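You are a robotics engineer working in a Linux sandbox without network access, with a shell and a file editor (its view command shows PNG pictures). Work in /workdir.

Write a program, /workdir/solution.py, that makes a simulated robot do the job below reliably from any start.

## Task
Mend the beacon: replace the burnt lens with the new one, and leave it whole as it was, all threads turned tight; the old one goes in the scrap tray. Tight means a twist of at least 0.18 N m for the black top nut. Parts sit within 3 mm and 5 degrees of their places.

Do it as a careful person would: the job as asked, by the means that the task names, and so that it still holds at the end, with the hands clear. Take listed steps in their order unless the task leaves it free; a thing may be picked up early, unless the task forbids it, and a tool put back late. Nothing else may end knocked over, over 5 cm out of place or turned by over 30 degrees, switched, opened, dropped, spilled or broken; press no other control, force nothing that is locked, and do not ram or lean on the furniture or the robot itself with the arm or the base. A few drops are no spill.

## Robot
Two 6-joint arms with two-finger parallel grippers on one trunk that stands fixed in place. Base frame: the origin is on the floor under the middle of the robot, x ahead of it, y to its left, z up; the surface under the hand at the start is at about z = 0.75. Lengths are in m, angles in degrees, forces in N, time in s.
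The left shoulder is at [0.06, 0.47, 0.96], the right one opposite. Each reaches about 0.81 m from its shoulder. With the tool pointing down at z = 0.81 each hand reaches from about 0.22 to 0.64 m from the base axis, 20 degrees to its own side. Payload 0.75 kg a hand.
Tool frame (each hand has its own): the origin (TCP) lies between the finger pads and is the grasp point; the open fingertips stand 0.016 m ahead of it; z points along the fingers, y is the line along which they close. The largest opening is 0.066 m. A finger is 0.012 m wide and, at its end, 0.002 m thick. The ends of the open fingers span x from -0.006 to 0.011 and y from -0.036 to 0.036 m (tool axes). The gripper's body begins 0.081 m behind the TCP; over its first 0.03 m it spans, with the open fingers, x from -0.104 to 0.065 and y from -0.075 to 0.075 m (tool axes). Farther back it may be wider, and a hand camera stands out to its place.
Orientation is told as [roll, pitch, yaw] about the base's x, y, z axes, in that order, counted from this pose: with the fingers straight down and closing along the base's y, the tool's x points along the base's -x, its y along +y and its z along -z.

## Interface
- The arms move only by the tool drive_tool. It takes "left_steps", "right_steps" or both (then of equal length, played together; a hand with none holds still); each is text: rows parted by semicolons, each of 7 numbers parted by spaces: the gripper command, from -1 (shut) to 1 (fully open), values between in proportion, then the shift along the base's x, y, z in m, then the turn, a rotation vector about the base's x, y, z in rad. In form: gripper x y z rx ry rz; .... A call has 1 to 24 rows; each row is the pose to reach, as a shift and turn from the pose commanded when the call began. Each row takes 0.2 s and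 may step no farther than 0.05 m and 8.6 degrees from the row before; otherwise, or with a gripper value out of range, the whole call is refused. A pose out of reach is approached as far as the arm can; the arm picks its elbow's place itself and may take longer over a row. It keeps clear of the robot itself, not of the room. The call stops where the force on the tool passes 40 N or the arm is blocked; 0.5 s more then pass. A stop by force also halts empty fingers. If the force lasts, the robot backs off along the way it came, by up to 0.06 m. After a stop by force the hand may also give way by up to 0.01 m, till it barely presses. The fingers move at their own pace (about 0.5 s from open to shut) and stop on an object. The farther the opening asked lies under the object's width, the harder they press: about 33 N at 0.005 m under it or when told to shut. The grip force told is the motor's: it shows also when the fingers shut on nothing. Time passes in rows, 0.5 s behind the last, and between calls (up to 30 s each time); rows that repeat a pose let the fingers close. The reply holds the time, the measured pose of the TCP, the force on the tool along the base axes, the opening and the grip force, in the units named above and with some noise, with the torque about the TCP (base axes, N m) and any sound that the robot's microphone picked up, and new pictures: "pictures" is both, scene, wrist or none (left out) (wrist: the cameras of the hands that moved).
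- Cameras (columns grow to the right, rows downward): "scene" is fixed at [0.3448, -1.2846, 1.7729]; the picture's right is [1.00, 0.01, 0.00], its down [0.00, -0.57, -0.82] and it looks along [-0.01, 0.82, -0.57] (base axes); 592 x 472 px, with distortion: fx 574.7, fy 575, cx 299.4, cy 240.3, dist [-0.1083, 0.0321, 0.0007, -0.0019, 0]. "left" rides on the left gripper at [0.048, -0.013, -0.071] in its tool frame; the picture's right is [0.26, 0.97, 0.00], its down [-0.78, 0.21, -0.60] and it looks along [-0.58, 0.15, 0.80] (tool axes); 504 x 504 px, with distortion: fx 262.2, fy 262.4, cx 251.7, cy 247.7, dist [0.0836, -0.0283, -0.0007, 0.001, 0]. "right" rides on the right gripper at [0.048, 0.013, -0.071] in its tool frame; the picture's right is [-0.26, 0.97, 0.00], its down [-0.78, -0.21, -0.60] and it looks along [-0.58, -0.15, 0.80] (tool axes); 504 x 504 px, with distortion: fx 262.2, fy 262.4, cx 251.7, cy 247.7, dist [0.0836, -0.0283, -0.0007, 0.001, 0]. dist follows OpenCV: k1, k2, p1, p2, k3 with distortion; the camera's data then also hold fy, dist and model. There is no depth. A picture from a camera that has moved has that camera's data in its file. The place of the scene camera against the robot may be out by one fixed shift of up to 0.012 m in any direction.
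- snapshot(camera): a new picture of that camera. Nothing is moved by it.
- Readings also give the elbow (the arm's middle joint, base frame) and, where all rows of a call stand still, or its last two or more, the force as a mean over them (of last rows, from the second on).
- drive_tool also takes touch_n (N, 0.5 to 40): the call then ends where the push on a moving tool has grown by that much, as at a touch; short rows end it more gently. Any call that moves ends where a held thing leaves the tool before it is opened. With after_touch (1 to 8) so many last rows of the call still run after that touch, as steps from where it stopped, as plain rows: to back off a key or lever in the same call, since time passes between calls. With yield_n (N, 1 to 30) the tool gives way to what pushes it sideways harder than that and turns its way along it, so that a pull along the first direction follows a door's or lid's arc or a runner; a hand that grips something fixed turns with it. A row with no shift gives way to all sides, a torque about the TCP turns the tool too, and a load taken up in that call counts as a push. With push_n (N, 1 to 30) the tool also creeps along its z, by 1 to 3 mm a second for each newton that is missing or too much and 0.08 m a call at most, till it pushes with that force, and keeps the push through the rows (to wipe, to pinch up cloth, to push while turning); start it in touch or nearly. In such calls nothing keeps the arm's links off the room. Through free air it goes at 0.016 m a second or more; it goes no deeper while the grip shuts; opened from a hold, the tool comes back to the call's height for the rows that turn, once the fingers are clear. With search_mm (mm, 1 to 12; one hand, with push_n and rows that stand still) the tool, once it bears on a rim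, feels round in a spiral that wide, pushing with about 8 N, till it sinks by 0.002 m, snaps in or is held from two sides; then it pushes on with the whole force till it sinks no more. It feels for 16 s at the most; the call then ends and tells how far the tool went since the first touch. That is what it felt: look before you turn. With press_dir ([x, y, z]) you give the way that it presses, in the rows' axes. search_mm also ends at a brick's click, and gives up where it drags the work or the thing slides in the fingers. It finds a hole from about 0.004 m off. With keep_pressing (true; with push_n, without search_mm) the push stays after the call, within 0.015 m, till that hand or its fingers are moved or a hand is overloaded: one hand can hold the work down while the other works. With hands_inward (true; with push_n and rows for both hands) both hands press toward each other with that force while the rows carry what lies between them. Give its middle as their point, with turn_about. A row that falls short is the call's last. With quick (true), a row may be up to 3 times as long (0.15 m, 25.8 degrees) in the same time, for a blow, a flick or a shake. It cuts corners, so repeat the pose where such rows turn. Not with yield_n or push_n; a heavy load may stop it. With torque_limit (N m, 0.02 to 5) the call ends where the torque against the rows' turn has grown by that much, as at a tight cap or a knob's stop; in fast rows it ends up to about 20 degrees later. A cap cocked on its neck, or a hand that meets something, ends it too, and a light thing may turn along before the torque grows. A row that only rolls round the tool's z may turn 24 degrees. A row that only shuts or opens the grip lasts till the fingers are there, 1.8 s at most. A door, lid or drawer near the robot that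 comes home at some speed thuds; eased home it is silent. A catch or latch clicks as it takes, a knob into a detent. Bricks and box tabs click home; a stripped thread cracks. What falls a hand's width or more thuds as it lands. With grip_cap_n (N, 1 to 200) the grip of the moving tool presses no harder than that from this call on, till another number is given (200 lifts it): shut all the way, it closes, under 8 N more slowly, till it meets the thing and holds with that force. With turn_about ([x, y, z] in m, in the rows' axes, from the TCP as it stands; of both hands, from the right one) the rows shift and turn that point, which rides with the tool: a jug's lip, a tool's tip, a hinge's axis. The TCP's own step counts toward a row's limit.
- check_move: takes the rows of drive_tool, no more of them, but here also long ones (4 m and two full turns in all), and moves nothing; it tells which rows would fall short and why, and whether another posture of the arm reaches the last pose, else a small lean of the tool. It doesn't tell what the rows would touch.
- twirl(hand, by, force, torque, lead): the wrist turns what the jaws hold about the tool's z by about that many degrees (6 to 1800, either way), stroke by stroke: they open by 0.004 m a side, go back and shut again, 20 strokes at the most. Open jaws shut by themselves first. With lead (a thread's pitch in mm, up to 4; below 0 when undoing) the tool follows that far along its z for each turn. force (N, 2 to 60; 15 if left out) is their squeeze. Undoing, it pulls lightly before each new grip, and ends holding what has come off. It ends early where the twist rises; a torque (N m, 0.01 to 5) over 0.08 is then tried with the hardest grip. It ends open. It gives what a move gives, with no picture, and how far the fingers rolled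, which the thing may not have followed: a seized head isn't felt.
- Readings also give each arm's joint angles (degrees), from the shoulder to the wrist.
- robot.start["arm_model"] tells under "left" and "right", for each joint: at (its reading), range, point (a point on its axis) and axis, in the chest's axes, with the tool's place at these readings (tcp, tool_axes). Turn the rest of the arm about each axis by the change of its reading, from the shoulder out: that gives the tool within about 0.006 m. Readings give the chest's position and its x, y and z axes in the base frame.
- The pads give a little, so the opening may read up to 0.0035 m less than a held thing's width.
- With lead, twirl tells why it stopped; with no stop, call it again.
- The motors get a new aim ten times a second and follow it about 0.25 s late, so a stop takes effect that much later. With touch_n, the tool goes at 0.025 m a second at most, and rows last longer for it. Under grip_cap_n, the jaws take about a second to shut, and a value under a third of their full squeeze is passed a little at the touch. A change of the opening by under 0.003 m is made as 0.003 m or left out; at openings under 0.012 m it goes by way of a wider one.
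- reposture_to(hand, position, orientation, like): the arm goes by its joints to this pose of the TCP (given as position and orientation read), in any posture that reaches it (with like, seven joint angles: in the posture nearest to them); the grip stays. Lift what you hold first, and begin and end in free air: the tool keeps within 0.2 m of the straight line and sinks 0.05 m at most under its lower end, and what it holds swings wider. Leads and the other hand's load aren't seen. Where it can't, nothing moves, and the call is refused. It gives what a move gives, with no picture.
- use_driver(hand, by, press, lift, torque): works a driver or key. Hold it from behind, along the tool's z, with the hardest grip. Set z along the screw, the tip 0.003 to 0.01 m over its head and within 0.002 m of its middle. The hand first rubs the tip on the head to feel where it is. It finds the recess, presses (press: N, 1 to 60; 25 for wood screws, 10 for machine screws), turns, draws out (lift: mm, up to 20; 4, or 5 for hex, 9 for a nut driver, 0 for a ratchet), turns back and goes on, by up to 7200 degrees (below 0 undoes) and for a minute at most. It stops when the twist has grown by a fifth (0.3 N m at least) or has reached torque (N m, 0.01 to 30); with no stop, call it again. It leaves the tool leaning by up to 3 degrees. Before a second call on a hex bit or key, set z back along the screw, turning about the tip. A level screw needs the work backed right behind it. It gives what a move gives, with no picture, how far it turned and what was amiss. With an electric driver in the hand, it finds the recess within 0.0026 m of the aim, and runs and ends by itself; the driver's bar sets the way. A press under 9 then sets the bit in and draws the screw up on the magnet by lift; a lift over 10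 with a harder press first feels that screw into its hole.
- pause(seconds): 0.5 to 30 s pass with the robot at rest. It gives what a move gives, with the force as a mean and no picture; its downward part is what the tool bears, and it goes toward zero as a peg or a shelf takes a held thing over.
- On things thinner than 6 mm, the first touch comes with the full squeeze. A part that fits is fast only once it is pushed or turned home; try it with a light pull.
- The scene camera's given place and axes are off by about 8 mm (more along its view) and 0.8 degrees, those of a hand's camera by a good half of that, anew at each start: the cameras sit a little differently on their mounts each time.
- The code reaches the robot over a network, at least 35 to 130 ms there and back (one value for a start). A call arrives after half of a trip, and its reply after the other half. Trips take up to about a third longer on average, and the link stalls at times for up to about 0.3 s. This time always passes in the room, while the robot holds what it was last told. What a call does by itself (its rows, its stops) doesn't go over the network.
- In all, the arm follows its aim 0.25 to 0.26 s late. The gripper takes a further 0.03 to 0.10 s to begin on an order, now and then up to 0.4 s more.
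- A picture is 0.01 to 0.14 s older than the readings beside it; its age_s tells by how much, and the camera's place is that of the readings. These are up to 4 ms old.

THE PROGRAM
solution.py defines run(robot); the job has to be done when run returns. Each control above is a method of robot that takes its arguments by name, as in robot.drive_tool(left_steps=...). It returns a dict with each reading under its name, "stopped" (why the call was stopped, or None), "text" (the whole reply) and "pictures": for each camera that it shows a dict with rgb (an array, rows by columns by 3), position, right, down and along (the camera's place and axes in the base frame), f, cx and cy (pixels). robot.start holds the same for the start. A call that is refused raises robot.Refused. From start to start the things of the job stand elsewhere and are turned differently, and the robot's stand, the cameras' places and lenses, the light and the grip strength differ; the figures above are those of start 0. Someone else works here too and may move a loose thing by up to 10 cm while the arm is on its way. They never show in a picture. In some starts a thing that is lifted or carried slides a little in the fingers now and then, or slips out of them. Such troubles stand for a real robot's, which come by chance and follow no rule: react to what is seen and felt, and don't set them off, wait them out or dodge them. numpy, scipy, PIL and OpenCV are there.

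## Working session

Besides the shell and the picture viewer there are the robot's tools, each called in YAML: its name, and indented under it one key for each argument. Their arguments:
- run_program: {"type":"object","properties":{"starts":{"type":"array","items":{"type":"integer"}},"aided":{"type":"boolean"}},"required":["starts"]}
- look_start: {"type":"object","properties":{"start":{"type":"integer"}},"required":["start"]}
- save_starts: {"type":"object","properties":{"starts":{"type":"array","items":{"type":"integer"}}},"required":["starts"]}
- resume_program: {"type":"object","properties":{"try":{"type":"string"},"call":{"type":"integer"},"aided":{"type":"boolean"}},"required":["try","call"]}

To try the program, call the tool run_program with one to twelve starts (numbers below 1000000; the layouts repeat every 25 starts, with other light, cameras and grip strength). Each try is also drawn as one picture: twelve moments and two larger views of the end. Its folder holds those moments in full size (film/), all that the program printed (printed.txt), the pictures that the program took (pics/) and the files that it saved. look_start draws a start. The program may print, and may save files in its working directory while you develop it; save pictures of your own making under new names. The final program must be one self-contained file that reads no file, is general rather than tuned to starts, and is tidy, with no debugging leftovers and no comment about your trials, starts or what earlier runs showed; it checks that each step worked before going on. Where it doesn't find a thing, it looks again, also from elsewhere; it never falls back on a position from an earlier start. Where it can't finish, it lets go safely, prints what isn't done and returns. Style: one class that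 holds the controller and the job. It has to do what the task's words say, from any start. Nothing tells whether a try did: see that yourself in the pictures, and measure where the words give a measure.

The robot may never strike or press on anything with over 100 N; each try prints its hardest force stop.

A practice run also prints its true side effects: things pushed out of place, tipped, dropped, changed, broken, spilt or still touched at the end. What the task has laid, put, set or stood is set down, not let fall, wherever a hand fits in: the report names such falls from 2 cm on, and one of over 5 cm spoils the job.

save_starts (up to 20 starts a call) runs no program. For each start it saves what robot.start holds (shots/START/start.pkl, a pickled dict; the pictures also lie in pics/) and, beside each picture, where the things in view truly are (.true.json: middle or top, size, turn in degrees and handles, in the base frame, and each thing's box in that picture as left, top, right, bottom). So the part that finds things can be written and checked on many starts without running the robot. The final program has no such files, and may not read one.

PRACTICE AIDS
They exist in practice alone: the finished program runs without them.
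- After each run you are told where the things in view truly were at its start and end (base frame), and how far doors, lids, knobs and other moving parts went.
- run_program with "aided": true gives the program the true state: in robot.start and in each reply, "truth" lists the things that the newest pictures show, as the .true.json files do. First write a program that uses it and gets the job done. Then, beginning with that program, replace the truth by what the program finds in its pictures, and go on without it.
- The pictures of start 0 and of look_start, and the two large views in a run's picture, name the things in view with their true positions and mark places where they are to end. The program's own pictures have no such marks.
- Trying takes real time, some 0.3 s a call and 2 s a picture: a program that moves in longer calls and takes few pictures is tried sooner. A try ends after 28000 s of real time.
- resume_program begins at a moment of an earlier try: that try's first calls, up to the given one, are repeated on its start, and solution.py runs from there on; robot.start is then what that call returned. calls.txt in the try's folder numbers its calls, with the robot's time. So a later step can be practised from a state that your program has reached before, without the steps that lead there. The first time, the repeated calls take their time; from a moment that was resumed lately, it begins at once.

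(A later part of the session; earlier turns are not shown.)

```bash
cd /workdir; cat src/a_geometry.py src/b_vision.py
```

```text
"""Replaces the burnt lens of a stack beacon with the new one.

The hand cameras find the things by their colours and measure them by their edges. The arms' own errors are learnt
from the same pictures. Every part is then moved by one routine that picks the hand, the grip and the way.
"""
import itertools
from collections import Counter
from types import SimpleNamespace

import cv2
import numpy as np
from scipy import ndimage
from scipy.spatial.transform import Rotation

HANDS = ("left", "right")
JOINTS = [0, 1, 3, 4, 5, 6]
UP = np.array([0.0, 0.0, 1.0])
TOOL_DOWN = np.diag([-1.0, 1.0, -1.0])
OPEN, PAD, GAZE = 0.066, np.array([0.002, 0.0, 0.009]), np.array([-0.3, 0.0, 0.95])
DEAD_BAND, SOFTNESS = np.radians([[0.30, 0.07, 0.51, 0.09, 0.11, 0.34], [0, 1.5, 1.5, 3.5, 2.8, 0]])
HEADINGS, LEANS = np.arange(16) * np.pi / 8, np.radians([0, 10, 20, 35, 50, -15, -30])
RIGHTING_LEANS = np.radians([70, 90, 110, 125, 140, 180, -160, -130, -110, -90, -70, -55, -40])
HOVER, CLEAR, LADEN_REACH, BARRED = 0.055, 0.188, 0.455, 100.0

TABLE, PLATFORM_FRONT, PLATFORM_TOP, CELL = 0.75, 0.165, 0.92, 0.005
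LAMP_BACK, LAMP_LOW, HOOK_BACK, HOOK_LOW, SHELF_BACK, SHELF_GAP = 0.35, 1.02, 0.18, 1.09, 0.26, 0.04
MAP_X, MAP_Y = np.arange(0.15, 0.8, CELL), np.arange(-0.65, 0.6, CELL)
CELLS = np.array(list(itertools.product(MAP_X, MAP_Y, [TABLE])))

PLATE_HALF, PLATE_LOW, PLATE_TOP, FLANGE_R, SOCKET_TOP = 0.055, 0.002, 0.012, 0.030, 0.036
LENS_R, BAND, HOLE_R, ROD_R, ROD_TOP = 0.025, 0.003, 0.0037, 0.003, 0.166
NUT_R, NECK_R, NECK_H, PITCH, THREAD_TURNS = 0.0135, 0.009, 0.011, 0.001, 6.3
TRAY_HALF, TRAY_FLOOR, DISH_FLARE = 0.06, 0.004, 0.38
HEIGHT = {"green": 0.032, "burnt": 0.032, "new": 0.032, "red": 0.032, "sounder": 0.024, "nut": 0.022,
          "tray": 0.028, "dish": 0.042, "beacon": 0.1}
RADIUS = {**dict.fromkeys(HEIGHT, LENS_R), "nut": NUT_R, "tray": TRAY_HALF, "dish": 0.074}
GRIP_HEIGHT = {**dict.fromkeys(HEIGHT, 0.020), "sounder": 0.0145, "nut": 0.016, "beacon": 0.141}
TITLE = {name: name + " lens" * (name in ("green", "burnt", "new", "red")) for name in HEIGHT}
BROKEN, MENDED = (["green", lens, "red", "sounder", "nut"] for lens in ("burnt", "new"))

WOOD, GREEN, RED, ORANGE, BROWN, WHITE, GREY, BLACK, PLAIN = range(9)
PAINT = {"green": GREEN, "burnt": BROWN, "new": ORANGE, "red": RED, "sounder": WHITE, "nut": BLACK,
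         "tray": RED, "dish": PLAIN, "beacon": GREEN}
DARK, BRIGHT, COOL, PALE, REDDER, ANY = range(6)


# ---- rigid motions; most of these also take arrays of poses

def pose(rotation=np.eye(3), position=(0, 0, 0)):
    out = np.zeros(np.broadcast_shapes(np.shape(rotation)[:-2], np.shape(position)[:-1]) + (4, 4))
    out[..., :3, :3], out[..., :3, 3], out[..., 3, 3] = rotation, position, 1
    return out


def turn(vector):
    return Rotation.from_rotvec(np.reshape(vector, (-1, 3))).as_matrix().reshape(np.shape(vector) + (3,))


def yawed(angle):
    return turn(np.multiply.outer(angle, UP))


def pitched(angle):
    return turn(np.multiply.outer(angle, [0, 1, 0]))


def tool_rotation(heading, lean=0.0):
    """Fingers down, the camera looking toward heading; lean swings the fingertips that way."""
    return yawed(heading) @ pitched(-lean) @ TOOL_DOWN


def inverse(T):
    return np.linalg.inv(T)


def apply(T, points):
    origin = T[..., None, :3, 3] if np.ndim(points) > 1 else T[..., :3, 3]
    return points @ np.swapaxes(T[..., :3, :3], -1, -2) + origin


def nudge(x):
    return pose(turn(x[3:6]), x[:3])


def gap(goal, T):
    """Shift and turn, along the outer frame's axes, that lead from T to goal."""
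    return np.r_[goal[:3, 3] - T[:3, 3], Rotation.from_matrix(goal[:3, :3] @ T[:3, :3].T).as_rotvec()]


def shifted(T, shift):
    return pose(T[..., :3, :3], T[..., :3, 3] + shift)


def length(v):
    return np.linalg.norm(v, axis=-1)


def unit(v):
    return v / (length(v)[..., None] + 1e-12)


def grid(*axes):
    return np.stack(np.meshgrid(*axes, indexing="ij"), -1).reshape(-1, len(axes))


def ring(n):
    a = np.arange(n) * 2 * np.pi / n
    return np.c_[np.cos(a), np.sin(a), 0 * a]


def jacobian(function, x, h=1e-5):
    y = function(x)
    return y, np.stack([(function(x + step) - y) / h for step in h * np.eye(len(x))], 1)


# ---- arm kinematics: all joint angles are zero where the arm stands straight up

def chain(arm, q):
    """The tool's pose, the six joint axes and a point on each."""
    R, at, axes, points = np.eye(3), arm.shoulder + 0 * q[..., :3], [], []
    for i, (axis, link) in enumerate(zip(np.eye(3)[[2, 1, 1, 2, 1, 2]], arm.links)):
        R = R @ turn(q[..., i, None] * axis)
        axes.append(R @ axis)
        points.append(at)
        at = at + link * R[..., 2]
    return pose(R, at), np.stack(axes, -2), np.stack(points, -2)


def forward(arm, q):
    return chain(arm, q)[0]


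def motions(arm, q):
    """Shift and turn of the tool for a unit turn of each joint, as columns."""
    T, axes, points = chain(arm, q)
    return np.c_[np.cross(axes, T[:3, 3] - points), axes].T


def backward(arm, T):
    """Joint angles for the tool pose T, elbow up; out of reach the elbow comes out straight."""
    upper, lower, hand = arm.links[[1, 2, 4]]
    x, y, z = np.moveaxis(T[..., :3, 3] - hand * T[..., :3, 2] - arm.shoulder, -1, 0)
    bend = np.arccos(np.clip((x * x + y * y + z * z - upper ** 2 - lower ** 2) / (2 * upper * lower), -1, 1))
    swing = np.arctan2(y, x)
    lift = np.arctan2(np.hypot(x, y), z) - np.arctan2(lower * np.sin(bend), upper + lower * np.cos(bend))
    M = pitched(-lift - bend) @ yawed(-swing) @ T[..., :3, :3]
    return np.stack([swing, lift, bend, np.arctan2(M[..., 1, 2], M[..., 0, 2]), np.arccos(M[..., 2, 2].clip(-1, 1)),
                     np.arctan2(M[..., 2, 1], -M[..., 2, 0])], -1)


# ---- pictures

def make_view(picture):
    u, _, vt = np.linalg.svd(np.array([picture[k] for k in ("right", "down", "along")], float).T)
    image = cv2.GaussianBlur(np.asarray(picture["rgb"], np.float32), (0, 0), 0.7)
    return SimpleNamespace(T=pose(u @ vt, picture["position"]), f=np.array([picture["f"], picture["fy"]]),
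                           centre=np.array([picture["cx"], picture["cy"]]), dist=np.array(picture["dist"], float),
                           image=image, masks=colour_masks(image), blind=np.zeros(image.shape[:2], bool))


def colour_masks(image):
    """Which pixels may be of each colour, judged against the table's wood so that the light doesn't matter."""
    r, g, b = np.moveaxis(image, -1, 0)
    warm = (r > 1.3 * b) & (r < 2.6 * b) & (g > 1.1 * b) & (r > 1.05 * g) & (r < 1.7 * g) & (g > 50)
    wood = np.median(image[warm], 0) if warm.mean() > 0.01 else np.array([200, 160, 115])
    r, g, b = np.moveaxis(np.log((image + 6) / (wood + 6)), -1, 0)
    red, yellow, light = r - g, g - b, (r + g + b) / 3
    neutral = (abs(red + 0.24) < 0.15) & (abs(yellow + 0.34) < 0.16)
    sooty = (abs(red + 0.1) < 0.3) & (yellow < 0.2) & (light < -0.85)
    return np.array([(abs(red) < 0.09) & (abs(yellow) < 0.12) & (light > -0.8),
                     (red < -0.35) & (yellow > -0.05),
                     (red > 0.3) & (yellow < np.where(red > 0.55, 0.3, 0.13)),
                     (red > 0.12) & (red < 0.55) & (yellow > 0.14) & (light > -1.15),
                     (red > 0.1) & (red < np.where(light < -1.2, 0.6, 0.36)) & (yellow < 0.3) & (light < -0.65),
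                     neutral & (light > -0.55),
                     neutral & (light > -0.85) & (light < 0.05),
                     sooty | (red < 0) & (yellow < -0.15) & (light < -0.6),
                     sooty | (red < 0) & (red > -0.45) & (yellow < -0.15)])


def to_pixels(view, points):
    """Pixels of points given in the camera's frame."""
    a, b = np.moveaxis((points[..., :2] / np.maximum(points[..., 2:], 1e-3)).clip(-1.8, 1.8), -1, 0)
    k1, k2, p1, p2, k3 = view.dist
    r2 = np.minimum(a * a + b * b, 2.2)
    g = 1 + r2 * (k1 + r2 * (k2 + r2 * k3))
    return np.stack([a * g + 2 * p1 * a * b + p2 * (r2 + 2 * a * a),
                     b * g + 2 * p2 * a * b + p1 * (r2 + 2 * b * b)], -1) * view.f + view.centre


def colours(view, pixels):
    flat = pixels.reshape(len(pixels), -1, 2).astype(np.float32)
    out = cv2.remap(view.image, flat[..., 0], flat[..., 1], cv2.INTER_LINEAR, borderMode=cv2.BORDER_REPLICATE)
    return out.reshape(*pixels.shape[:-1], 3)


def marked(mask, pixels):
    x, y = np.moveaxis(pixels.round().astype(int), -1, 0)
    return mask[y.clip(0, mask.shape[0] - 1), x.clip(0, mask.shape[1] - 1)]


def in_sight(view, pixels):
    return ((pixels > 4) & (pixels < np.array(view.blind.shape[::-1]) - 5)).all(-1) & ~marked(view.blind, pixels)


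def cover(view, points):
    """Marks the hull of these points (camera frame) as hiding what lies behind."""
    mask = np.zeros(view.blind.shape, np.uint8)
    cv2.fillConvexPoly(mask, cv2.convexHull(to_pixels(view, points).round().astype(np.int32)), 1)
    view.blind |= cv2.dilate(mask, np.ones((7, 7), np.uint8)) > 0


# ---- what the things look like; each stands on its own frame's origin

def seat_height(stack):
    return SOCKET_TOP + sum(HEIGHT[name] for name in stack)


def skin(name, stack):
    """Patches of a thing's surface, each as points, their normals and its colour."""
    def wall(r, middle, colour):
        out = np.vstack([ring(20)] * 2)
        return r * out + np.repeat([middle - 0.004, middle + 0.004], 20)[:, None] * UP, out, colour

    def ends(r, low, high, colour):
        points = np.vstack([k * r * ring(8) + z * UP for z in (low, high) for k in (0.5, 0.8)])
        return points, np.repeat([-UP, UP], 16, 0), colour

    if name == "beacon":
        plate = 0.046 * ring(20) + PLATE_TOP * UP, unit(ring(20) + 0.6 * UP), GREY
        return [plate] + [wall(LENS_R, seat_height(stack[:i]) + HEIGHT[part] / 2, PAINT[part])
                          for i, part in enumerate(stack) if part in ("green", "new", "red")]
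    if name == "tray":
        points = grid(*[np.linspace(-0.052, 0.052, 5)] * 2, [HEIGHT[name] / 2])
        return [(points, 0 * points + UP, RED)]
    if name == "nut":
        parts = wall(NUT_R, 0.0165, BLACK), wall(NECK_R, 0.0055, BLACK), ends(NUT_R, NECK_H, HEIGHT[name], BLACK)
        return [(np.vstack([p[0] for p in parts]), np.vstack([p[1] for p in parts]), BLACK)]
    if name in ("sounder", "dish"):
        return [ends(RADIUS[name], 0, HEIGHT[name], PAINT[name])]
    return [wall(LENS_R, HEIGHT[name] / 2, PAINT[name]), ends(LENS_R, 0, HEIGHT[name], PLAIN)]


def likeness(view, name, stack, poses):
    """How well the colours agree with the thing at each pose (thing to camera), with other colours around it."""
    halo = 1.3 * np.hypot(RADIUS[name] * (1.4 if name == "tray" else 1), HEIGHT[name] / 2) * ring(16)
    pixels = to_pixels(view, apply(poses, HEIGHT[name] / 2 * UP)[:, None] + halo)
    counts = [(in_sight(view, pixels), ~marked(view.masks[PAINT[name]], pixels))]
    for points, normals, colour in skin(name, stack):
        points = apply(poses, points)
        facing = (normals @ np.swapaxes(poses[:, :3, :3], 1, 2) * unit(points)).sum(-1)
        pixels = to_pixels(view, points)
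        seen = in_sight(view, pixels) & (facing < (-0.5 if colour in (BLACK, PLAIN) else -0.2))
        counts.append((seen, marked(view.masks[colour], pixels)))
    return np.min([((seen & right).sum(1) + 0.6) / (seen.sum(1) + 1) for seen, right in counts], 0)


def attitudes(name, step=20):
    """The ways a thing may stand or lie on the table."""
    if name in ("beacon", "tray", "dish"):
        return yawed(np.radians(np.arange(0, 90, 90 if name == "dish" else 15)))
    lying = yawed(np.radians(np.arange(0, 360 if name == "nut" else 180, step))) @ pitched(np.pi / 2)
    return np.concatenate([pitched(np.array([0, np.pi] if name == "nut" else [0])), lying])


# Outlines are rows of point (3), tangent (3), outward direction (3) and the kind of contrast there.

def edge(points, tangent, outward, kind):
    out = np.empty((len(points), 10))
    out[:, :3], out[:, 3:6], out[:, 6:9], out[:, 9] = points, tangent, outward, kind
    return out


def circle(r, z, kind, n=48):
    return edge(r * ring(n) + z * UP, np.cross(UP, ring(n)), ring(n), kind)


def facing_side(rows, eye):
    return (unit(eye - rows[:, :3]) * rows[:, 6:9]).sum(1)


def near_rim(r, z, eye, outward, kind):
    rows = circle(r, z, kind)
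    rows = rows[facing_side(rows, eye) > 0.08]
    rows[:, 6:9] = outward * UP
    return rows


def far_rim(r, z, eye, kind):
    rows = circle(r, z, kind)
    return rows[facing_side(rows, eye) < -0.05]


def flanks(r, low, high, eye, kind, n=6):
    reach = np.hypot(*eye[:2])
    a = np.repeat(np.arctan2(eye[1], eye[0]) + np.array([-1, 1]) * np.arccos(r / max(reach, r)), n)
    out = np.c_[np.cos(a), np.sin(a), 0 * a]
    rows = edge(r * out + np.tile(np.linspace(low, high, n), 2)[:, None] * UP, UP, out, kind)
    return rows if reach > 1.1 * r else rows[:0]


def square(half, low, high, eye, kind):
    sides = []
    for out in ring(4):
        along = np.cross(UP, out)
        points = half * (out + np.linspace(-0.84, 0.84, 16)[:, None] * along)
        sides.append(edge(points + (low if eye @ out > half else high) * UP, along, out, kind))
    return np.vstack(sides)


def drum(r, low, high, eye, kind, band=0.0):
    """A cylinder's silhouette; of one with black ends, the edges of its coloured wall where that shows."""
    rows = [flanks(r, low + 0.003, high - 0.003, eye, ANY if band else kind, 4)] * bool(length(eye[:2]) > abs(eye[2]))
    for z, outward in ((low, -1), (high, 1)):
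        face_shows = (eye[2] - z) * outward > 0
        if face_shows:
            rows += [far_rim(r, z, eye, kind)] + [circle(HOLE_R, z, ANY, 12)] * bool(r == LENS_R and length(eye) < 0.2)
        if band or not face_shows:
            rows.append(near_rim(r, z - outward * band, eye, outward, BRIGHT if band else kind))
    return np.vstack(rows)


def unhidden(edges, eye, cylinders, behind=0):
    """The edge points with none of the cylinders (radius, low, high) before them or, if asked, behind them."""
    p = edges[:, :3]
    d = eye - p
    dz = np.where(abs(d[:, 2]) < 1e-9, 1e-9, d[:, 2])
    nearest = -(p[:, :2] * d[:, :2]).sum(1) / ((d[:, :2] ** 2).sum(1) + 1e-12)
    free = np.ones(len(p), bool)
    for r, low, high in cylinders:
        a, b = (low + 3e-4 - p[:, 2]) / dz, (high - 3e-4 - p[:, 2]) / dz
        first, last = np.maximum(np.minimum(a, b), -behind), np.minimum(np.maximum(a, b), 1)
        passes = length(p[:, :2] + np.clip(nearest, first, last)[:, None] * d[:, :2])
        own = (abs(length(p[:, :2]) - r) < 1e-3) & (p[:, 2] > low - 1e-3) & (p[:, 2] < high + 1e-3)
        free &= (last <= first) | (passes > np.where(own, r - 2e-4, r + 1e-3))
    return edges[free]


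def outline(name, stack, eye):
    """The edges that a thing shows to an eye at this place in its own frame."""
    top = HEIGHT[name]
    if name == "tray":
        return square(TRAY_HALF, 0, top, eye, REDDER)
    if name == "dish":
        return circle(RADIUS[name], top, COOL)
    if name == "nut":
        solids = (NUT_R, NECK_H, top), (NECK_R, 0, NECK_H)
        return unhidden(np.vstack([drum(*solid, eye, DARK) for solid in solids]), eye, solids, behind=1)
    if name == "sounder":
        return drum(LENS_R, 0, top, eye, PALE)
    if name != "beacon":
        return drum(LENS_R, 0, top, eye, DARK, band=0 if name == "burnt" else BAND)
    top = seat_height(stack[:4])
    edges = [square(PLATE_HALF, PLATE_LOW, PLATE_TOP, eye, COOL), circle(FLANGE_R, PLATE_TOP, DARK),
             flanks(LENS_R, SOCKET_TOP + 0.004, top - 0.004, eye, ANY, 10)]
    if "sounder" in stack:
        edges += [far_rim(LENS_R, top, eye, PALE), near_rim(LENS_R, top - HEIGHT["sounder"], eye, -1, BRIGHT)]
    else:
        edges += [far_rim(LENS_R, top, eye, DARK), near_rim(LENS_R, top - BAND, eye, 1, BRIGHT)]
    cap = (NUT_R, top + NECK_H, ROD_TOP + 0.018) if "nut" in stack else (ROD_R, top, ROD_TOP)
    return unhidden(np.vstack(edges), eye, [(LENS_R, PLATE_TOP, top), cap])


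def finger_outline(width):
    """The straight edges that both fingers show to their hand's camera, in the tool frame."""
    lines = (((-0.00155, 0.0, 0.016), (-0.364, 0.101, -1), np.linspace(0.002, 0.060, 20), (-1, -1, 0)),
             ((-0.00155, 0.0, 0.016), (1, 0, 0), np.linspace(0.002, 0.0077, 6), (0, -1, 1)),
             ((0.00816, 0.00203, 0.016), (0.203, 0.430, -1), np.linspace(0.003, 0.036, 14), (1, 1, 1)))
    return np.vstack([edge((start + steps[:, None] * along + [0, width / 2, 0]) * side, along * side, out * side, DARK)
                      for side in np.array([[1, 1, 1], [1, -1, 1]]) for start, along, steps, out in lines])


def finger_hulls(width):
    corners = np.array([(-0.002, 0, 0.016), (0.0085, 0, 0.016), (0.0085, 0.002, 0.016), (-0.026, 0.007, -0.052),
                        (0.021, 0.006, -0.045), (0.021, 0.03, -0.042), (-0.026, 0.03, -0.052)]) + [0, width / 2, 0]
    return corners, corners * [1, -1, 1]


# ---- fitting outlines to a picture

def project(view, T, edges):
    """Pixels and outward normals of edges; T leads from their frame to the camera's."""
    at, ahead, outside = (to_pixels(view, apply(T, edges[:, :3] + 1e-4 * d)) for d in (0, edges[:, 3:6], edges[:, 6:9]))
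    normals = unit((ahead - at)[:, ::-1] * [1, -1])
    return at, normals * np.sign(((outside - at) * normals).sum(1))[:, None]


def contrast(inside, outside, kind):
    a, b = inside.mean(-1), outside.mean(-1)
    level, step = (a + b) / 2 + 25, inside - outside
    tint = inside / (a[..., None] + 25) - outside / (b[..., None] + 25)
    return np.choose(kind.astype(int), [(b - a) / level, (a - b) / level, tint[..., 2] - tint[..., 0],
                                        step[..., 2] / level, 0.5 * (tint[..., 0] - tint[..., 1]),
                                        np.sqrt((step ** 2).mean(-1)) / level])


def find_edges(view, at, normals, kind, reach):
    """How far along each normal the matching edge lies, and how clear it is."""
    s = np.arange(-reach - 2, reach + 2.01, 0.5)
    line = at[:, None] + s[:, None] * normals[:, None]
    across = (normals[:, ::-1] * [1, -1])[:, None]
    profile = sum(colours(view, line + k * across) for k in (-1, 0, 1)) / 3
    g, s = contrast(profile[:, :-4], profile[:, 4:], kind[:, None]), s[2:-2]
    peaks = np.zeros_like(g)
    peaks[:, 1:-1] = np.where((g[:, 1:-1] >= g[:, :-2]) & (g[:, 1:-1] > g[:, 2:]), g[:, 1:-1], 0)
    best = np.argmax(np.minimum(peaks, 0.25 + 0.1 * peaks) * np.exp(-0.5 * (s / reach) ** 2), 1)
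    rows = np.arange(len(at))
    near = profile[rows[:, None], (best[:, None] + np.arange(-3, 8)).clip(0, profile.shape[1] - 1)]
    step = near[:, -1] - near[:, 0]
    share = (((near - near[:, :1]) * step[:, None]).sum(-1) / ((step ** 2).sum(-1)[:, None] + 1e-6)).clip(0, 1)
    return s[best] + 2.75 - 0.5 * share.sum(1), peaks[rows, best]


def fit(view, edges_from, T, spread, reaches=(10, 8, 5, 3, 2, 2)):
    """Moves the pose T (thing to camera), within spread, till the outline lies on the picture's edges."""
    x, prior = np.zeros(6), np.diag(np.asarray(spread, float) ** -2)
    for reach in reaches:
        now = T @ nudge(x)
        edges = edges_from(inverse(now)[:3, 3])
        at, normals = project(view, now, edges)
        seen = in_sight(view, at)
        if seen.sum() < 12:
            return SimpleNamespace(T=T, score=0.0, share=0.0)
        edges, at, normals = edges[seen], at[seen], normals[seen]
        offset, clear = find_edges(view, at, normals, edges[:, 9], reach)
        found, trust = at + offset[:, None] * normals, np.clip(clear / 0.12, 0, 1) * (clear > 0.03)
        miss, J = jacobian(lambda x: ((to_pixels(view, apply(T @ nudge(x), edges[:, :3])) - found) * normals).sum(1), x)
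        step = np.zeros(6)
        for i in range(6):
            weight = 4 * trust / (1 + ((miss + J @ step) / max(0.6, reach * 0.6 ** (i + 1))) ** 2) ** 2
            information = J.T @ (J * weight[:, None])
            step = -np.linalg.solve(information + prior, J.T @ (weight * miss) + prior @ x)
        x = x + step
    good = (abs(miss + J @ step) < 1.2) & (trust > 0.3)
    return SimpleNamespace(T=T @ nudge(x), score=good.mean(), share=seen.mean(), edges=edges, good=good,
                           covariance=np.linalg.inv(information + prior))


def best_shift(view, T, edges, shifts):
    """Of the shifts (camera frame), the one that lays the edges best on the picture."""
    normals = 2.0 * project(view, T, edges)[1][:, None]
    at = to_pixels(view, apply(T, edges[:, :3])[:, None] + shifts)
    merit = contrast(colours(view, at - normals), colours(view, at + normals), edges[:, 9:]).clip(-0.1, 0.3)
    return shifts[np.where(in_sight(view, at), merit, 0.05).mean(0).argmax()]


def measure(view, name, stack, T, span, tilt=0.1):
    """Fits a thing that shows within span pixels of where the pose T (thing to camera) has it."""
    edges = outline(name, stack, inverse(T)[:3, 3])
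    middle = apply(T, edges[:, :3].mean(0))
    steps = np.arange(-span, span + 1, 2.0) * middle[2] / view.f[0]
    flat = grid(steps, steps, [0])
    seen = middle + best_shift(view, T, edges, np.vstack([(middle + flat) * k - middle for k in (0.93, 1, 1.07)]))
    T = pose(turn(np.cross(unit(middle), unit(seen)))) @ shifted(T, unit(middle) * (length(seen) - length(middle)))
    spread = [0.02] * 3 + [tilt, tilt, 0.15 if name in ("beacon", "tray") else 1e-4]
    return fit(view, lambda eye: outline(name, stack, eye), T, spread, (8, 6, 4, 3, 2, 2))


def follow(view, name, T):
    """Fits a held part, which is where it was unless another pose fits plainly better."""
    kept = fit(view, lambda eye: outline(name, [], eye), T, [0.003] * 3 + [0.05, 0.05, 1e-4], (4, 3, 2, 2))
    slid = measure(view, name, [], T, 16)
    return slid if slid.score > kept.score + 0.08 else kept


def detect(view, name, stack, to_camera, spots):
    """The best fit of a thing at any of these spots on the table, or None."""
    middle = HEIGHT[name] / 2 * UP
    spots = spots + middle
    pixels = to_pixels(view, apply(to_camera, spots))
    painted = view.masks[[patch[2] for patch in skin(name, stack)]].any(0)
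    painted = ndimage.maximum_filter(painted, 31 if name == "beacon" else 5)
    spots = spots[in_sight(view, pixels) & marked(painted, pixels)]
    if not len(spots):
        return None
    poses = np.array([to_camera @ pose(R, spots - R @ middle) for R in attitudes(name)])
    merit, fits = np.array([likeness(view, name, stack, T) for T in poses]), []
    for _ in range(4):
        near = length(spots - spots[merit.max(0).argmax()]) < 0.025
        local = np.where(near, merit, 0)
        for i in np.argsort(-local.max(1))[:6]:
            if local[i].max() > max(0.5, local.max() - 0.25):
                fits.append(measure(view, name, stack, poses[i, local[i].argmax()], 6, tilt=0.15))
        merit[:, near] = 0
    for found in fits:
        height = apply(inverse(to_camera) @ found.T, middle)[2] - TABLE - middle[2]
        found.merit = found.score * likeness(view, name, stack, found.T[None])[0] * (found.share > 0.6) \
            * (-0.045 < height < 0.07)
    return max((found for found in fits if found.merit > 0.45), key=lambda found: found.merit, default=None)
```

```bash
cd /workdir; sed -n 1,480p src/c_job.py
```

```text
# ---- what the planner works with

def upright(position):
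    return pose(position=position)


def rest_pose(side):
    return pose(tool_rotation(-side, 0.1), [0.21, 0.33 * side, 1.07])


def holding(name, lean):
    """A part's pose in the frame of a tool that grips it with this lean against its axis."""
    R, height = tool_rotation(0, lean).T, GRIP_HEIGHT[name] if np.cos(lean) > -0.5 else HEIGHT[name] / 2
    return pose(R, PAD * [name != "nut", 1, 1] - height * R[:, 2])


def middle_of(name, place):
    return apply(place, HEIGHT[name] / 2 * UP)


def centred(name, rotation, middle):
    return pose(rotation, middle - HEIGHT[name] / 2 * rotation[..., 2])


def flipped(name, place):
    return place @ pose(pitched(np.pi), HEIGHT[name] * UP)


def aligned(rotation, axis):
    """The rotation, tilted a little so that its z lies along axis."""
    return turn(np.cross(rotation[:3, 2], axis)) @ rotation[:3, :3]


def settled(name, place):
    """A measured pose, less the tilt that is only noise. Of the parts, only the nut has a top and a bottom."""
    if place[2, 2] < -0.3 and name != "nut":
        place = flipped(name, place)
    axis = place[:3, 2]
    true = np.sign(axis[2]) * UP if abs(axis[2]) > 0.993 else unit(axis * [1, 1, 0]) if abs(axis[2]) < 0.2 else axis
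    return centred(name, aligned(place, true), middle_of(name, place))


def hull_of(radius, height):
    return np.vstack([radius * ring(24), radius * ring(24) + height * UP])


def hand_spheres():
    """The open hand as rows of centre (tool frame) and radius."""
    fingers = [tip + t * (root - tip) for hull in finger_hulls(OPEN) for tip, root in zip(hull[[0, 1, 2, 0]], hull[3:])
               for t in (0, 0.12, 0.26, 0.42, 0.6, 0.85, 1.2)]
    body = grid([-0.08, -0.04, 0, 0.04], [-0.05, 0, 0.05], [-0.106], [0.025])
    return np.vstack([np.c_[fingers, np.zeros(len(fingers))], body, [0.05, 0, -0.085, 0.022], [0, 0, -0.15, 0.05]])


def distance_to(solid, points):
    """A solid is a pose and, in its frame, a square's half width, a radius around that, and its lower and upper end."""
    T, half, radius, low, high = solid
    x, y, z = np.moveaxis(apply(inverse(T), points), -1, 0)
    side = np.hypot((abs(x) - half).clip(0), (abs(y) - half).clip(0)) - radius
    return np.hypot(side.clip(0), np.maximum(low - z, z - high).clip(0))


def distance_to_wall(dish, points):
    depth = dish[2, 3] + HEIGHT["dish"] - points[..., 2]
    wall = RADIUS["dish"] - DISH_FLARE * depth.clip(0)
    return np.hypot(length(points[..., :2] - dish[:2, 3]) - wall, np.minimum(depth, 0))


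def cell(points):
    x, y = (np.moveaxis(points[..., :2] - [MAP_X[0], MAP_Y[0]], -1, 0) / CELL).round().astype(int)
    return x.clip(0, len(MAP_X) - 1), y.clip(0, len(MAP_Y) - 1)


def penalty(value, fine, least):
    return ((fine - value) / (fine - least)).clip(0, 2) ** 2 + BARRED * (value < least)


def cheapest(cost):
    return np.unravel_index(cost.argmin(), cost.shape)


def require(condition, trouble):
    if not condition:
        raise RuntimeError(trouble)


class BeaconRepair:
    def __init__(self, robot):
        self.robot, self.random = robot, np.random.default_rng(0)
        self.arms = [self.make_arm(hand) for hand in HANDS]
        self.read(robot.start)
        # For each arm six joint offsets and a shift of its foot; then the beacon's x, y, z and turn.
        spread = np.r_[np.radians([1.2, 1.0, 1.2, 3.0, 2.5, 3.0]), 0.004, 0.004, 0.003]
        self.state, self.covariance = np.zeros(22), np.diag(np.r_[spread, spread, np.zeros(4)] ** 2)
        self.stack, self.unscrewed, self.tight, self.cocked = list(BROKEN), 0.0, False, False
        self.places = {name: upright([0.4, 0.0, TABLE]) for name in ("new", "tray")}
        self.missing, self.home, self.dish, self.failed_grips = {"beacon", "new", "tray"}, None, None, []
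        self.votes = np.zeros((len(MAP_X), len(MAP_Y)))
        self.vote(self.votes)
        self.surveyed, self.checked, self.troubles = False, False, Counter()

    # ---- readings and the calibrated arms

    def make_arm(self, hand):
        start, first = self.robot.start, 9 * HANDS.index(hand)
        model, chest = start["arm_model"][hand], np.array(start["chest position"])
        points = chest + np.array(model["point"])[JOINTS]
        T = pose(np.transpose(model["tool_axes"]), chest + model["tcp"])
        links = length(np.diff([points[1], points[2], points[4], T[:3, 3]], axis=0))
        arm = SimpleNamespace(hand=hand, side=np.sign(points[1, 1]), shoulder=points[1], errors=slice(first, first + 9),
                              links=np.array([0, *links[:2], 0, links[2], 0]), grip=1.0, part=None, held=None,
                              resting=True, mounts=[])
        q = arm.sighted = backward(arm, T)
        arm.signs = np.sign((chain(arm, q)[1] * np.array(model["axis"])[JOINTS]).sum(1))
        arm.zero = q - arm.signs * np.radians(model["at"])[JOINTS]
        arm.limits = np.sort(arm.signs * np.radians(np.add(model["range"], [2, -2]))[JOINTS].T + arm.zero, 0)
        arm.mount = inverse(forward(arm, q)) @ make_view(start["pictures"][hand]).T
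        return arm

    def read(self, reply):
        """Takes in a reply; the tool's pose, which is told more finely, refines the joint angles."""
        for arm in self.arms:
            told = {key[len(arm.hand) + 1:]: value for key, value in reply.items() if key.startswith(arm.hand)}
            q = arm.signs * np.radians(told["joint angles"])[JOINTS] + arm.zero
            rotation = Rotation.from_euler("xyz", told["orientation"], degrees=True).as_matrix() @ TOOL_DOWN
            weight = np.array([20, 20, 20, 4, 4, 4])
            miss, J = weight * gap(pose(rotation, told["position"]), forward(arm, q)), weight[:, None] * motions(arm, q)
            arm.q, arm.angles = q + np.linalg.solve(J.T @ J + np.eye(6), J.T @ miss), list(told["joint angles"])
            arm.width, arm.push, arm.twist = told["width"], told["contact_force"][2], told["torque"][2]
        return reply

    def tool(self, arm, q=None, state=None):
        """Where the tool truly is at the joint readings q."""
        errors = (self.state if state is None else state)[arm.errors]
        return shifted(forward(arm, (arm.q if q is None else q) + errors[:6]), errors[6:])

    def joints_for(self, arm, goal):
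        errors = self.state[arm.errors]
        return backward(arm, shifted(goal, -errors[6:])) - errors[:6]

    def camera(self, view, state=None):
        return self.tool(view.arm, view.q, state) @ view.arm.mount

    def beacon(self, state=None):
        state = self.state if state is None else state
        return pose(yawed(state[21]), state[18:21])

    def on_rod(self, height):
        return upright(self.state[18:21] + height * UP)

    def at_rod(self, place):
        return length(place[:2, 3] - self.state[18:20]) < 0.02

    def facing_beacon(self, T):
        return pose(T[..., :3, :3], self.state[18:21] - 0.225 * T[..., :3, 2])

    def seat(self, name):
        """The height in the beacon at which a part sits, or will sit."""
        below = self.stack[:self.stack.index(name)] if name in self.stack else self.stack
        return seat_height(below) + (name == "nut") * PITCH * np.clip(self.unscrewed, 0, THREAD_TURNS)

    def load(self, arm):
        return self.tool(arm) @ arm.held

    def azimuth(self, arm, point):
        return np.arctan2(*(point - arm.shoulder)[1::-1])

    # ---- moving

    def give(self, arm, q):
        """How far each joint sags under the weight it bears, and how far friction holds it back."""
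        T, axes, points = chain(arm, q)
        wrist, tip = ((np.cross(UP, point - points) * axes).sum(1) for point in (points[4], T[:3, 3]))
        sag = -np.radians(0.7) * wrist - (SOFTNESS + np.radians(3.3) * (arm.part == "beacon")) * tip
        return sag, DEAD_BAND + np.minimum(0.62 * abs(sag), 0.02) * np.eye(6)[1]

    def anchor(self, arm):
        """Commands the pose that the arm is in; rows count from the commanded pose, which a stop leaves unknown."""
        arm.command = forward(arm, arm.q + self.give(arm, arm.q)[0])
        angles = Rotation.from_matrix(arm.command[:3, :3] @ TOOL_DOWN).as_euler("xyz", degrees=True)
        self.read(self.robot.reposture_to(hand=arm.hand, position=arm.command[:3, 3].tolist(),
                                          orientation=angles.tolist(), like=arm.angles))

    def drive(self, arm, track, **options):
        """Sends the joints along track, each led by its sag and friction. Tells why it stopped, if it did."""
        for first in range(0, len(track), 24):
            last, aims = arm.q, []
            slack = backward(arm, arm.command) - arm.q - self.give(arm, arm.q)[0]
            for q in np.clip(track[first:first + 24], *arm.limits):
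                way = np.sign(q - last) * (abs(q - last) > 2e-4)
                last = np.where(way != 0, q, last)
                sag, band = self.give(arm, last)
                slack = np.where(way != 0, way * np.clip(way * slack, 0.9 * band, band + 0.005), slack)
                aims.append(forward(arm, last + slack + sag))
            rows = ";".join(" ".join(f"{v:.6f}" for v in (arm.grip, *gap(aim, arm.command))) for aim in aims)
            stopped = self.read(self.robot.drive_tool(**{f"{arm.hand}_steps": rows}, **options))["stopped"]
            arm.command = aims[-1]
            if stopped or "push_n" in options:
                self.anchor(arm)
            if arm.part and arm.width < 1.3 * RADIUS[arm.part]:
                name, arm.part = arm.part, None
                self.lose(name, self.load(arm)[:3, 3])
                raise RuntimeError(f"the {TITLE[name]} slipped out of the fingers")
            if stopped:
                return stopped
        return None

    def between(self, arm, start, end, t):
        """Joint angles at the fractions t of the tool's straight way between two postures."""
        start, end, t = start[..., None, :], end[..., None, :], t[:, None]
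        a, b = (self.tool(arm, q)[..., :3, 3] for q in (start, end))
        return self.joints_for(arm, pose(self.tool(arm, start + t * (end - start))[..., :3, :3], a + t * (b - a)))

    def line(self, arm, start, end, pace):
        way = gap(self.tool(arm, end), self.tool(arm, start))
        rows = int(1.5 * max(length(way[:3]) / pace, length(way[3:]) / 0.1, length(end - start) / 0.12)) + 1
        t = np.linspace(0, 1, rows + 1)[1:]
        return self.between(arm, start, end, t * t * (3 - 2 * t))

    def move(self, arm, goal, pace=0.015, **options):
        return self.drive(arm, self.line(arm, arm.q, self.joints_for(arm, goal), pace), **options)

    def rise(self, arm, height, pace=0.015, **options):
        return self.move(arm, shifted(self.tool(arm), height * UP), pace, **options)

    def reach(self, arm, goal, pace=0.015, **options):
        """Goes straight to goal and makes up for what the soft joints leave out."""
        for _ in range(3):
            require(not self.move(arm, goal, pace, **options), "the hand met something")
            miss = gap(goal, self.tool(arm))[:3]
            if length(miss) < 0.002:
                return
        require(length(miss * [0.5, 0.5, 1]) < 0.005, "the hand didn't get to its place")

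    def aim(self, arm, point, target):
        """Swings a point (tool frame) over target with the wrist alone, whose joints make the finest steps."""
        for _ in range(6):
            miss, J = jacobian(lambda q: (apply(self.tool(arm, q), point) - target)[:2], arm.q)
            if length(miss) < 0.0005:
                return
            self.drive(arm, [arm.q - np.r_[0, 0, 0, 0.85 * np.linalg.solve(J[:, 3:5], miss).clip(-0.03, 0.03), 0]])

    def open(self, arm):
        arm.grip, arm.part = 1.0, None
        self.drive(arm, [arm.q])

    def shut(self, arm, name, force):
        arm.grip = -1.0
        self.drive(arm, [arm.q] * 3, grip_cap_n=force)
        return abs(arm.width + 0.0015 - 2 * RADIUS[name]) < 0.004

    def lower(self, arm, floor):
        """Lowers the load till it stands on something, and tells how far above the height floor that is."""
        height = self.load(arm)[2, 3] - floor
        for force in (4, 4, 8, 8, 14):
            goal = min(height, 0) - 0.006
            stopped = self.rise(arm, goal - height, 0.003, touch_n=force)
            height = self.load(arm)[2, 3] - floor
            if (stopped or height > goal + 0.003) and height < 0.0005 * force:
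                break
        return height

    # ---- planning

    def solids(self, arm):
        """What the hand keeps clear of. A lamp hangs over the back of the table and a shelf stands at its left end."""
        beacon, top = self.beacon(), seat_height(self.stack[:4])
        doubt = min(0.1, 0.01 + 2 * np.sqrt(self.covariance[18, 18])) * ("beacon" in self.missing)
        front, side = self.corner
        return [(upright(TABLE * UP), 2, 0, -1, 0), (upright([PLATFORM_FRONT - 1, 0, 0]), 1, 0, 0, PLATFORM_TOP),
                (upright([front + LAMP_BACK + 1, 0, 0]), 1, 0, LAMP_LOW, 2),
                (upright([front + HOOK_BACK + 1, side + SHELF_GAP + 1, 0]), 1, 0, HOOK_LOW, 2),
                (upright([front + SHELF_BACK + 1, side + SHELF_GAP + 1, 0]), 1, 0, 0, 2),
                (rest_pose(-arm.side) @ upright([-0.02, 0, 0]), 0, 0.1, -0.25, 0.016),
                (beacon, PLATE_HALF, 0, -0.03, PLATE_TOP), (beacon, 0, LENS_R + doubt, 0, top),
                (beacon, 0, NUT_R + doubt, 0, ROD_TOP + 0.018 * ("nut" in self.stack) + min(doubt, 0.03)),
                *[(place, 0, RADIUS[name], 0, HEIGHT[name]) for name, place in self.places.items()
                  if name != "tray" and name not in self.missing]]

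    def strain(self, arm, q, loaded=False):
        """What postures cost: little with joints and hand well clear, BARRED or more where they are out of bounds."""
        spare = np.minimum(q - arm.limits[0], arm.limits[1] - q).min(-1)
        cost = (penalty(spare, 0.25, 0.03) + 2 * penalty(q[..., 2], 0.75, 0.33) + penalty(q[..., 4], 0.6, 0.25)
                + penalty(-abs(q[..., 3]), -0.5, -1.8) + 0.05 * q[..., 5] ** 2)
        possible, spheres, errors = cost < BARRED, HAND_SPHERES, self.state[arm.errors]
        if loaded:
            size = np.hypot(RADIUS[arm.part], HEIGHT[arm.part] / 2)
            spheres = np.vstack([spheres, np.r_[middle_of(arm.part, arm.held), size]])
        T, _, joints = chain(arm, q[possible] + errors[:6])
        forearm = joints[:, 4:5] + np.array([[0], [0.3], [0.6]]) * (joints[:, 2:3] - joints[:, 4:5])
        points = np.concatenate([apply(T, spheres[:, :3]), forearm], 1) + errors[6:]
        radii = np.r_[spheres[:, 3], 0.05, 0.045, 0.045]
        near = sum(2 * penalty((distance_to(solid, points) - radii).min(1), 0.02, 0.002) for solid in self.solids(arm))
        if self.dish is not None:
            near += 25 * (1 - (distance_to_wall(self.dish, points) - radii).min(1) / 0.014).clip(0, 1.2) ** 2
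        over_clutter = (1 - (self.space[cell(points)] - radii) / 0.015).clip(0, 1)
        low = ((TABLE + 0.07 + radii - points[..., 2]) / 0.04).clip(0, 1) ** 2
        cost[possible] += near + (over_clutter * low) @ (0.1 + 300 * radii)
        return cost

    def rate(self, arm, poses):
        """The strain of tool poses; once a trouble recurs, chance has a say, so that the choice changes."""
        cost = self.strain(arm, self.joints_for(arm, poses))
        return cost + 0.3 * (max(self.troubles.values(), default=1) - 1) * self.random.random(cost.shape)

    def travel(self, arm, goal):
        """Takes the best way to goal by two corners, each above or drawn back from an end. The other arm makes room."""
        def corners(T, scatter):
            back, height = grid([0, 0.07, 0.15], [0, 0.9, 0.97, 1.03]).T[..., None]
            homeward = unit(np.array([0, 0.2 * arm.side, T[2, 3]]) - T[:3, 3])
            shift = back * homeward + (height - T[2, 3]).clip(0) * UP
            return self.joints_for(arm, shifted(T, shift + self.random.normal(0, scatter, shift.shape)))

        def leg_cost(start, end):
            strain = self.strain(arm, self.between(arm, start, end, np.linspace(0, 1, 17)[1:]), bool(arm.part))
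            far = length((self.tool(arm, end) - self.tool(arm, start))[..., :3, 3]) + 0.02 * length(end - start)
            return far * (1 + strain.mean(-1)) + BARRED * (strain.max(-1) > worst)

        for other in self.arms:
            if other is not arm:
                self.rest(other)
        worst = self.strain(arm, arm.q[None], bool(arm.part))[0] + BARRED / 2
        end, least, stops = self.joints_for(arm, goal), BARRED, None
        for scatter in (0, 0.02, 0.04, 0.04, 0.07, 0.07, 0.1, 0.1):
            first, second = corners(self.tool(arm), scatter), corners(goal, scatter)
            cost = leg_cost(arm.q, first)[:, None] + leg_cost(first[:, None], second) + leg_cost(second, end)
            if cost.min() < least:
                least, stops = cost.min(), [arm.q, first[cheapest(cost)[0]], second[cheapest(cost)[1]], end]
            if least < 1 + 10 * scatter:
                break
        require(stops, "there is no clear way for the hand")
        arm.resting = False
        legs = [self.line(arm, a, b, 0.035) for a, b in zip(stops, stops[1:]) if length(b - a) > 1e-3]
        require(not self.drive(arm, np.vstack(legs or [end])), "the hand met something on its way")

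    def rest(self, arm):
        if not arm.resting:
            self.travel(arm, rest_pose(arm.side))
            arm.resting = True

    def grips(self, arm, places, held):
        """For each place and heading, the tool's pose with a part so held standing there, and what that costs."""
        T = places[:, None] @ pose(yawed(HEADINGS)) @ inverse(held)
        lean = np.arccos(np.clip(-T[..., 2, 2], -1, 1))
        cost, steep = np.full(lean.shape, BARRED), T[lean < 1]
        if self.at_rod(places[0]):
            lift = self.state[20] + CLEAR + 0.03 - steep[:, 2:3, 3]
            ways, askew = [shifted(steep, lift * UP), self.facing_beacon(steep)], 6 * lean ** 2 + 15 * lean ** 4
        else:
            ways, askew = [shifted(steep, HOVER * UP), steep @ upright(-HOVER * UP)], 1.5 * lean ** 2
        cost[lean < 1] = self.rate(arm, np.array([steep, *ways])).sum(0)
        for failed in self.failed_grips:
            cost += 8 * (length((T - failed)[..., :3, 3]) < 0.03) * (T[..., :3, 1] @ failed[:3, 1]) ** 8
        return T, cost + askew

    def spots(self, room, clear):
        """Places on the table with this much room around them, clear of the beacon and the loose things."""
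        spots = grid(MAP_X[::4], MAP_Y[::4], [TABLE])
        free = self.room[cell(spots)] > room
        for axis in (self.state[18:20], self.state[18:20] if self.home is None else self.home):
            free &= length(spots[:, :2] - axis) > clear
        for name in self.places.keys() - self.missing:
            free &= length((spots - middle_of(name, self.places[name]))[:, :2]) > room + 0.02 + RADIUS[name]
        require(free.any(), "there is no room on the table")
        return spots[free]

    def berths(self):
        """Places where the beacon can stand aside."""
        self.vote(100 * (distance_to((self.beacon(), PLATE_HALF, 0.02, -1, 1), CELLS) == 0))
        spots = self.spots(0.06, 0.12)
        plate = grid(*[np.linspace(-PLATE_HALF, PLATE_HALF, 7)] * 2, [0]) @ yawed(-self.state[21])
        return spots, penalty(self.room[cell(spots[:, None] + plate)].min(1), 0.025, 0.004)

    def parking(self, name, origin, goal):
        """Some places where a part may stand or lie on its way from origin to goal, and what each costs."""
        spots = self.spots(0.04, 0.125)
        cost = 3 * (length(spots - origin) + length(spots - goal)) + penalty(self.room[cell(spots)], 0.07, 0.04)
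        order = np.argsort(cost)
        keep = np.r_[order[:30], order[30::max(1, len(order) // 40)]]
        lying = centred(name, yawed(HEADINGS[::2]) @ pitched(np.pi / 2), spots[keep[::4], None] + RADIUS[name] * UP)
        return np.vstack([upright(spots[keep]), *lying]), np.r_[cost[keep], np.repeat(cost[keep[::4]] + 3, 8)]

    # ---- looking

    def look(self, arm):
        view = make_view(self.robot.snapshot(camera=arm.hand)["pictures"][arm.hand])
        view.arm, view.q = arm, arm.q
        if len(arm.mounts) < 3:
            self.calibrate_camera(arm, view)
        for hull in finger_hulls(arm.width):
            cover(view, apply(inverse(arm.mount), hull))
        if arm.part:
            seen = follow(view, arm.part, inverse(arm.mount) @ arm.held)
            if seen.score > 0.6:
                arm.held = arm.mount @ seen.T
            cover(view, apply(inverse(arm.mount) @ arm.held, hull_of(RADIUS[arm.part], HEIGHT[arm.part])))
        return view

    def calibrate_camera(self, arm, view):
        """Finds how the camera sits on its mount from the outline of the fingers."""
        edges, T = finger_outline(arm.width), inverse(forward(arm, arm.q)) @ view.T
        across, deep = np.arange(-0.012, 0.0121, 0.001), np.arange(-0.021, 0.0211, 0.0015)
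        shift = best_shift(view, inverse(T), edges[edges[:, 2] > -0.01], grid(across, across, deep) @ T[:3, :3])
        arm.mounts.append(fit(view, lambda eye: edges, shifted(inverse(T), shift), [0.004] * 3 + [0.005] * 3))
        best = max(arm.mounts, key=lambda mount: mount.score)
        if best.score > 0.7:
            arm.mount = inverse(best.T)

    def view_of(self, arm, target, swing=0.0, lean=0.25, distance=0.26):
        """Looks at target as nearly from that side, with that lean and from that far as the arm well can."""
        swings, leans, distances = grid(swing + np.arange(-1.2, 1.3, 0.3), lean + np.arange(-0.2, 0.7, 0.2),
                                        distance + np.arange(-0.06, 0.2, 0.06)).T
        R = tool_rotation(self.azimuth(arm, target) + swings, leans)
        T = pose(R, target - R @ arm.mount[:3, 3] - distances[:, None] * (R @ GAZE))
        cost = self.rate(arm, T) + 2 * (swings - swing) ** 2 + 2 * abs(leans - lean) + 10 * abs(distances - distance)
        if cost.min() < BARRED:
            self.travel(arm, T[cost.argmin()])
        return self.look(arm)

    def nearest_arms(self, point):
        return sorted(self.arms, key=lambda arm: length(point - arm.shoulder))

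    def search(self, hint):
        """Views of the place hinted at from several sides, then of the whole table."""
        near, far = self.nearest_arms(hint)
        for arm, swing in ((near, 0), (near, 1.2), (near, -1.2), (far, 0)):
            yield self.view_of(arm, hint, swing, distance=0.32)
        for arm in (far, near):
            for x, y, swing in ((0.35, 0.0, 0.5), (0.55, 0.05, -0.5), (0.5, 0.25, 0.0), (0.33, 0.25, -0.8)):
                yield self.view_of(arm, np.array([x, y * arm.side, TABLE]), swing * arm.side, 0.2, 0.38)

    def locate(self, view, name, seen, expected):
        """The pose that a fit stands for. Only a drum's outline tells its distance and tilt well."""
        eye, place = self.camera(view)[:3, 3], settled(name, self.camera(view) @ seen.T)
        rotation, middle = place[:3, :3], middle_of(name, place)
        height = max(middle[2], TABLE + HEIGHT[name] / 2 - 0.003)
        if RADIUS[name] != LENS_R:
            rotation = aligned(place, UP) if name == "tray" else expected[:3, :3]
            height = middle_of(name, expected)[2]
        return centred(name, rotation, eye + (middle - eye) * (height - eye[2]) / (middle[2] - eye[2]))

    def confirm(self, view, name, place, span):
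        """The pose of a thing that shows within span pixels of where it is expected, or None."""
        seen = measure(view, name, self.stack, inverse(self.camera(view)) @ place, span)
        if seen.score > 0.6 and likeness(view, name, self.stack, seen.T[None])[0] > 0.45:
            return self.locate(view, name, seen, place)
        return None

    def study(self, name, middle):
        """Takes a closer look at what seems to be a missing thing. Tells its pose, or None."""
        if name == "nut":
            return self.study_nut(middle)
        for swing in (0, 0.9, -0.9):
            view = self.view_of(self.nearest_arms(middle)[0], middle, swing, 0.4, 0.17 + 2 * RADIUS[name])
            self.chart(view)
            found = self.spot(view, name, length((CELLS - middle)[:, :2]) < 0.04)
            if found:
                return self.locate(view, name, found, self.places[name])
        return None

    def study_nut(self, middle):
        """One outline fits two attitudes of the nut, so it is looked at from two sides. Tells its pose, or None."""
        views = [self.view_of(self.nearest_arms(middle)[0], middle, swing, 0.55, 0.17) for swing in (-0.8, 0.8)]
        cameras, rotations = np.array([self.camera(view) for view in views]), attitudes("nut", 10)
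        fits = [[measure(view, "nut", [], inverse(camera) @ centred("nut", R, middle), 24, tilt=1e-3)
                 for view, camera in zip(views, cameras)] for R in rotations]
        scores = np.array([[seen.score for seen in pair] for pair in fits]).prod(1)
        rays = unit(middle_of("nut", cameras @ [seen.T for seen in fits[scores.argmax()]]) - cameras[:, :3, 3])
        across = np.eye(3) - rays[:, :, None] * rays[:, None]
        middle = middle + np.linalg.solve(across.sum(0) + 0.03 * np.eye(3),
                                          np.einsum("kij,kj->i", across, cameras[:, :3, 3] - middle))
        middle[2] = max(middle[2], TABLE + 0.011 + 0.0025 * (scores.argmax() > 1))
        return centred("nut", rotations[scores.argmax()], middle) if scores.max() > 0.45 else None

    def is_on_rod(self, view, name, within):
        place = self.on_rod(self.seat(name))
        seen = self.confirm(view, name, place, 4)
        return seen is not None and length(seen[:3, 3] - place[:3, 3]) < within
```

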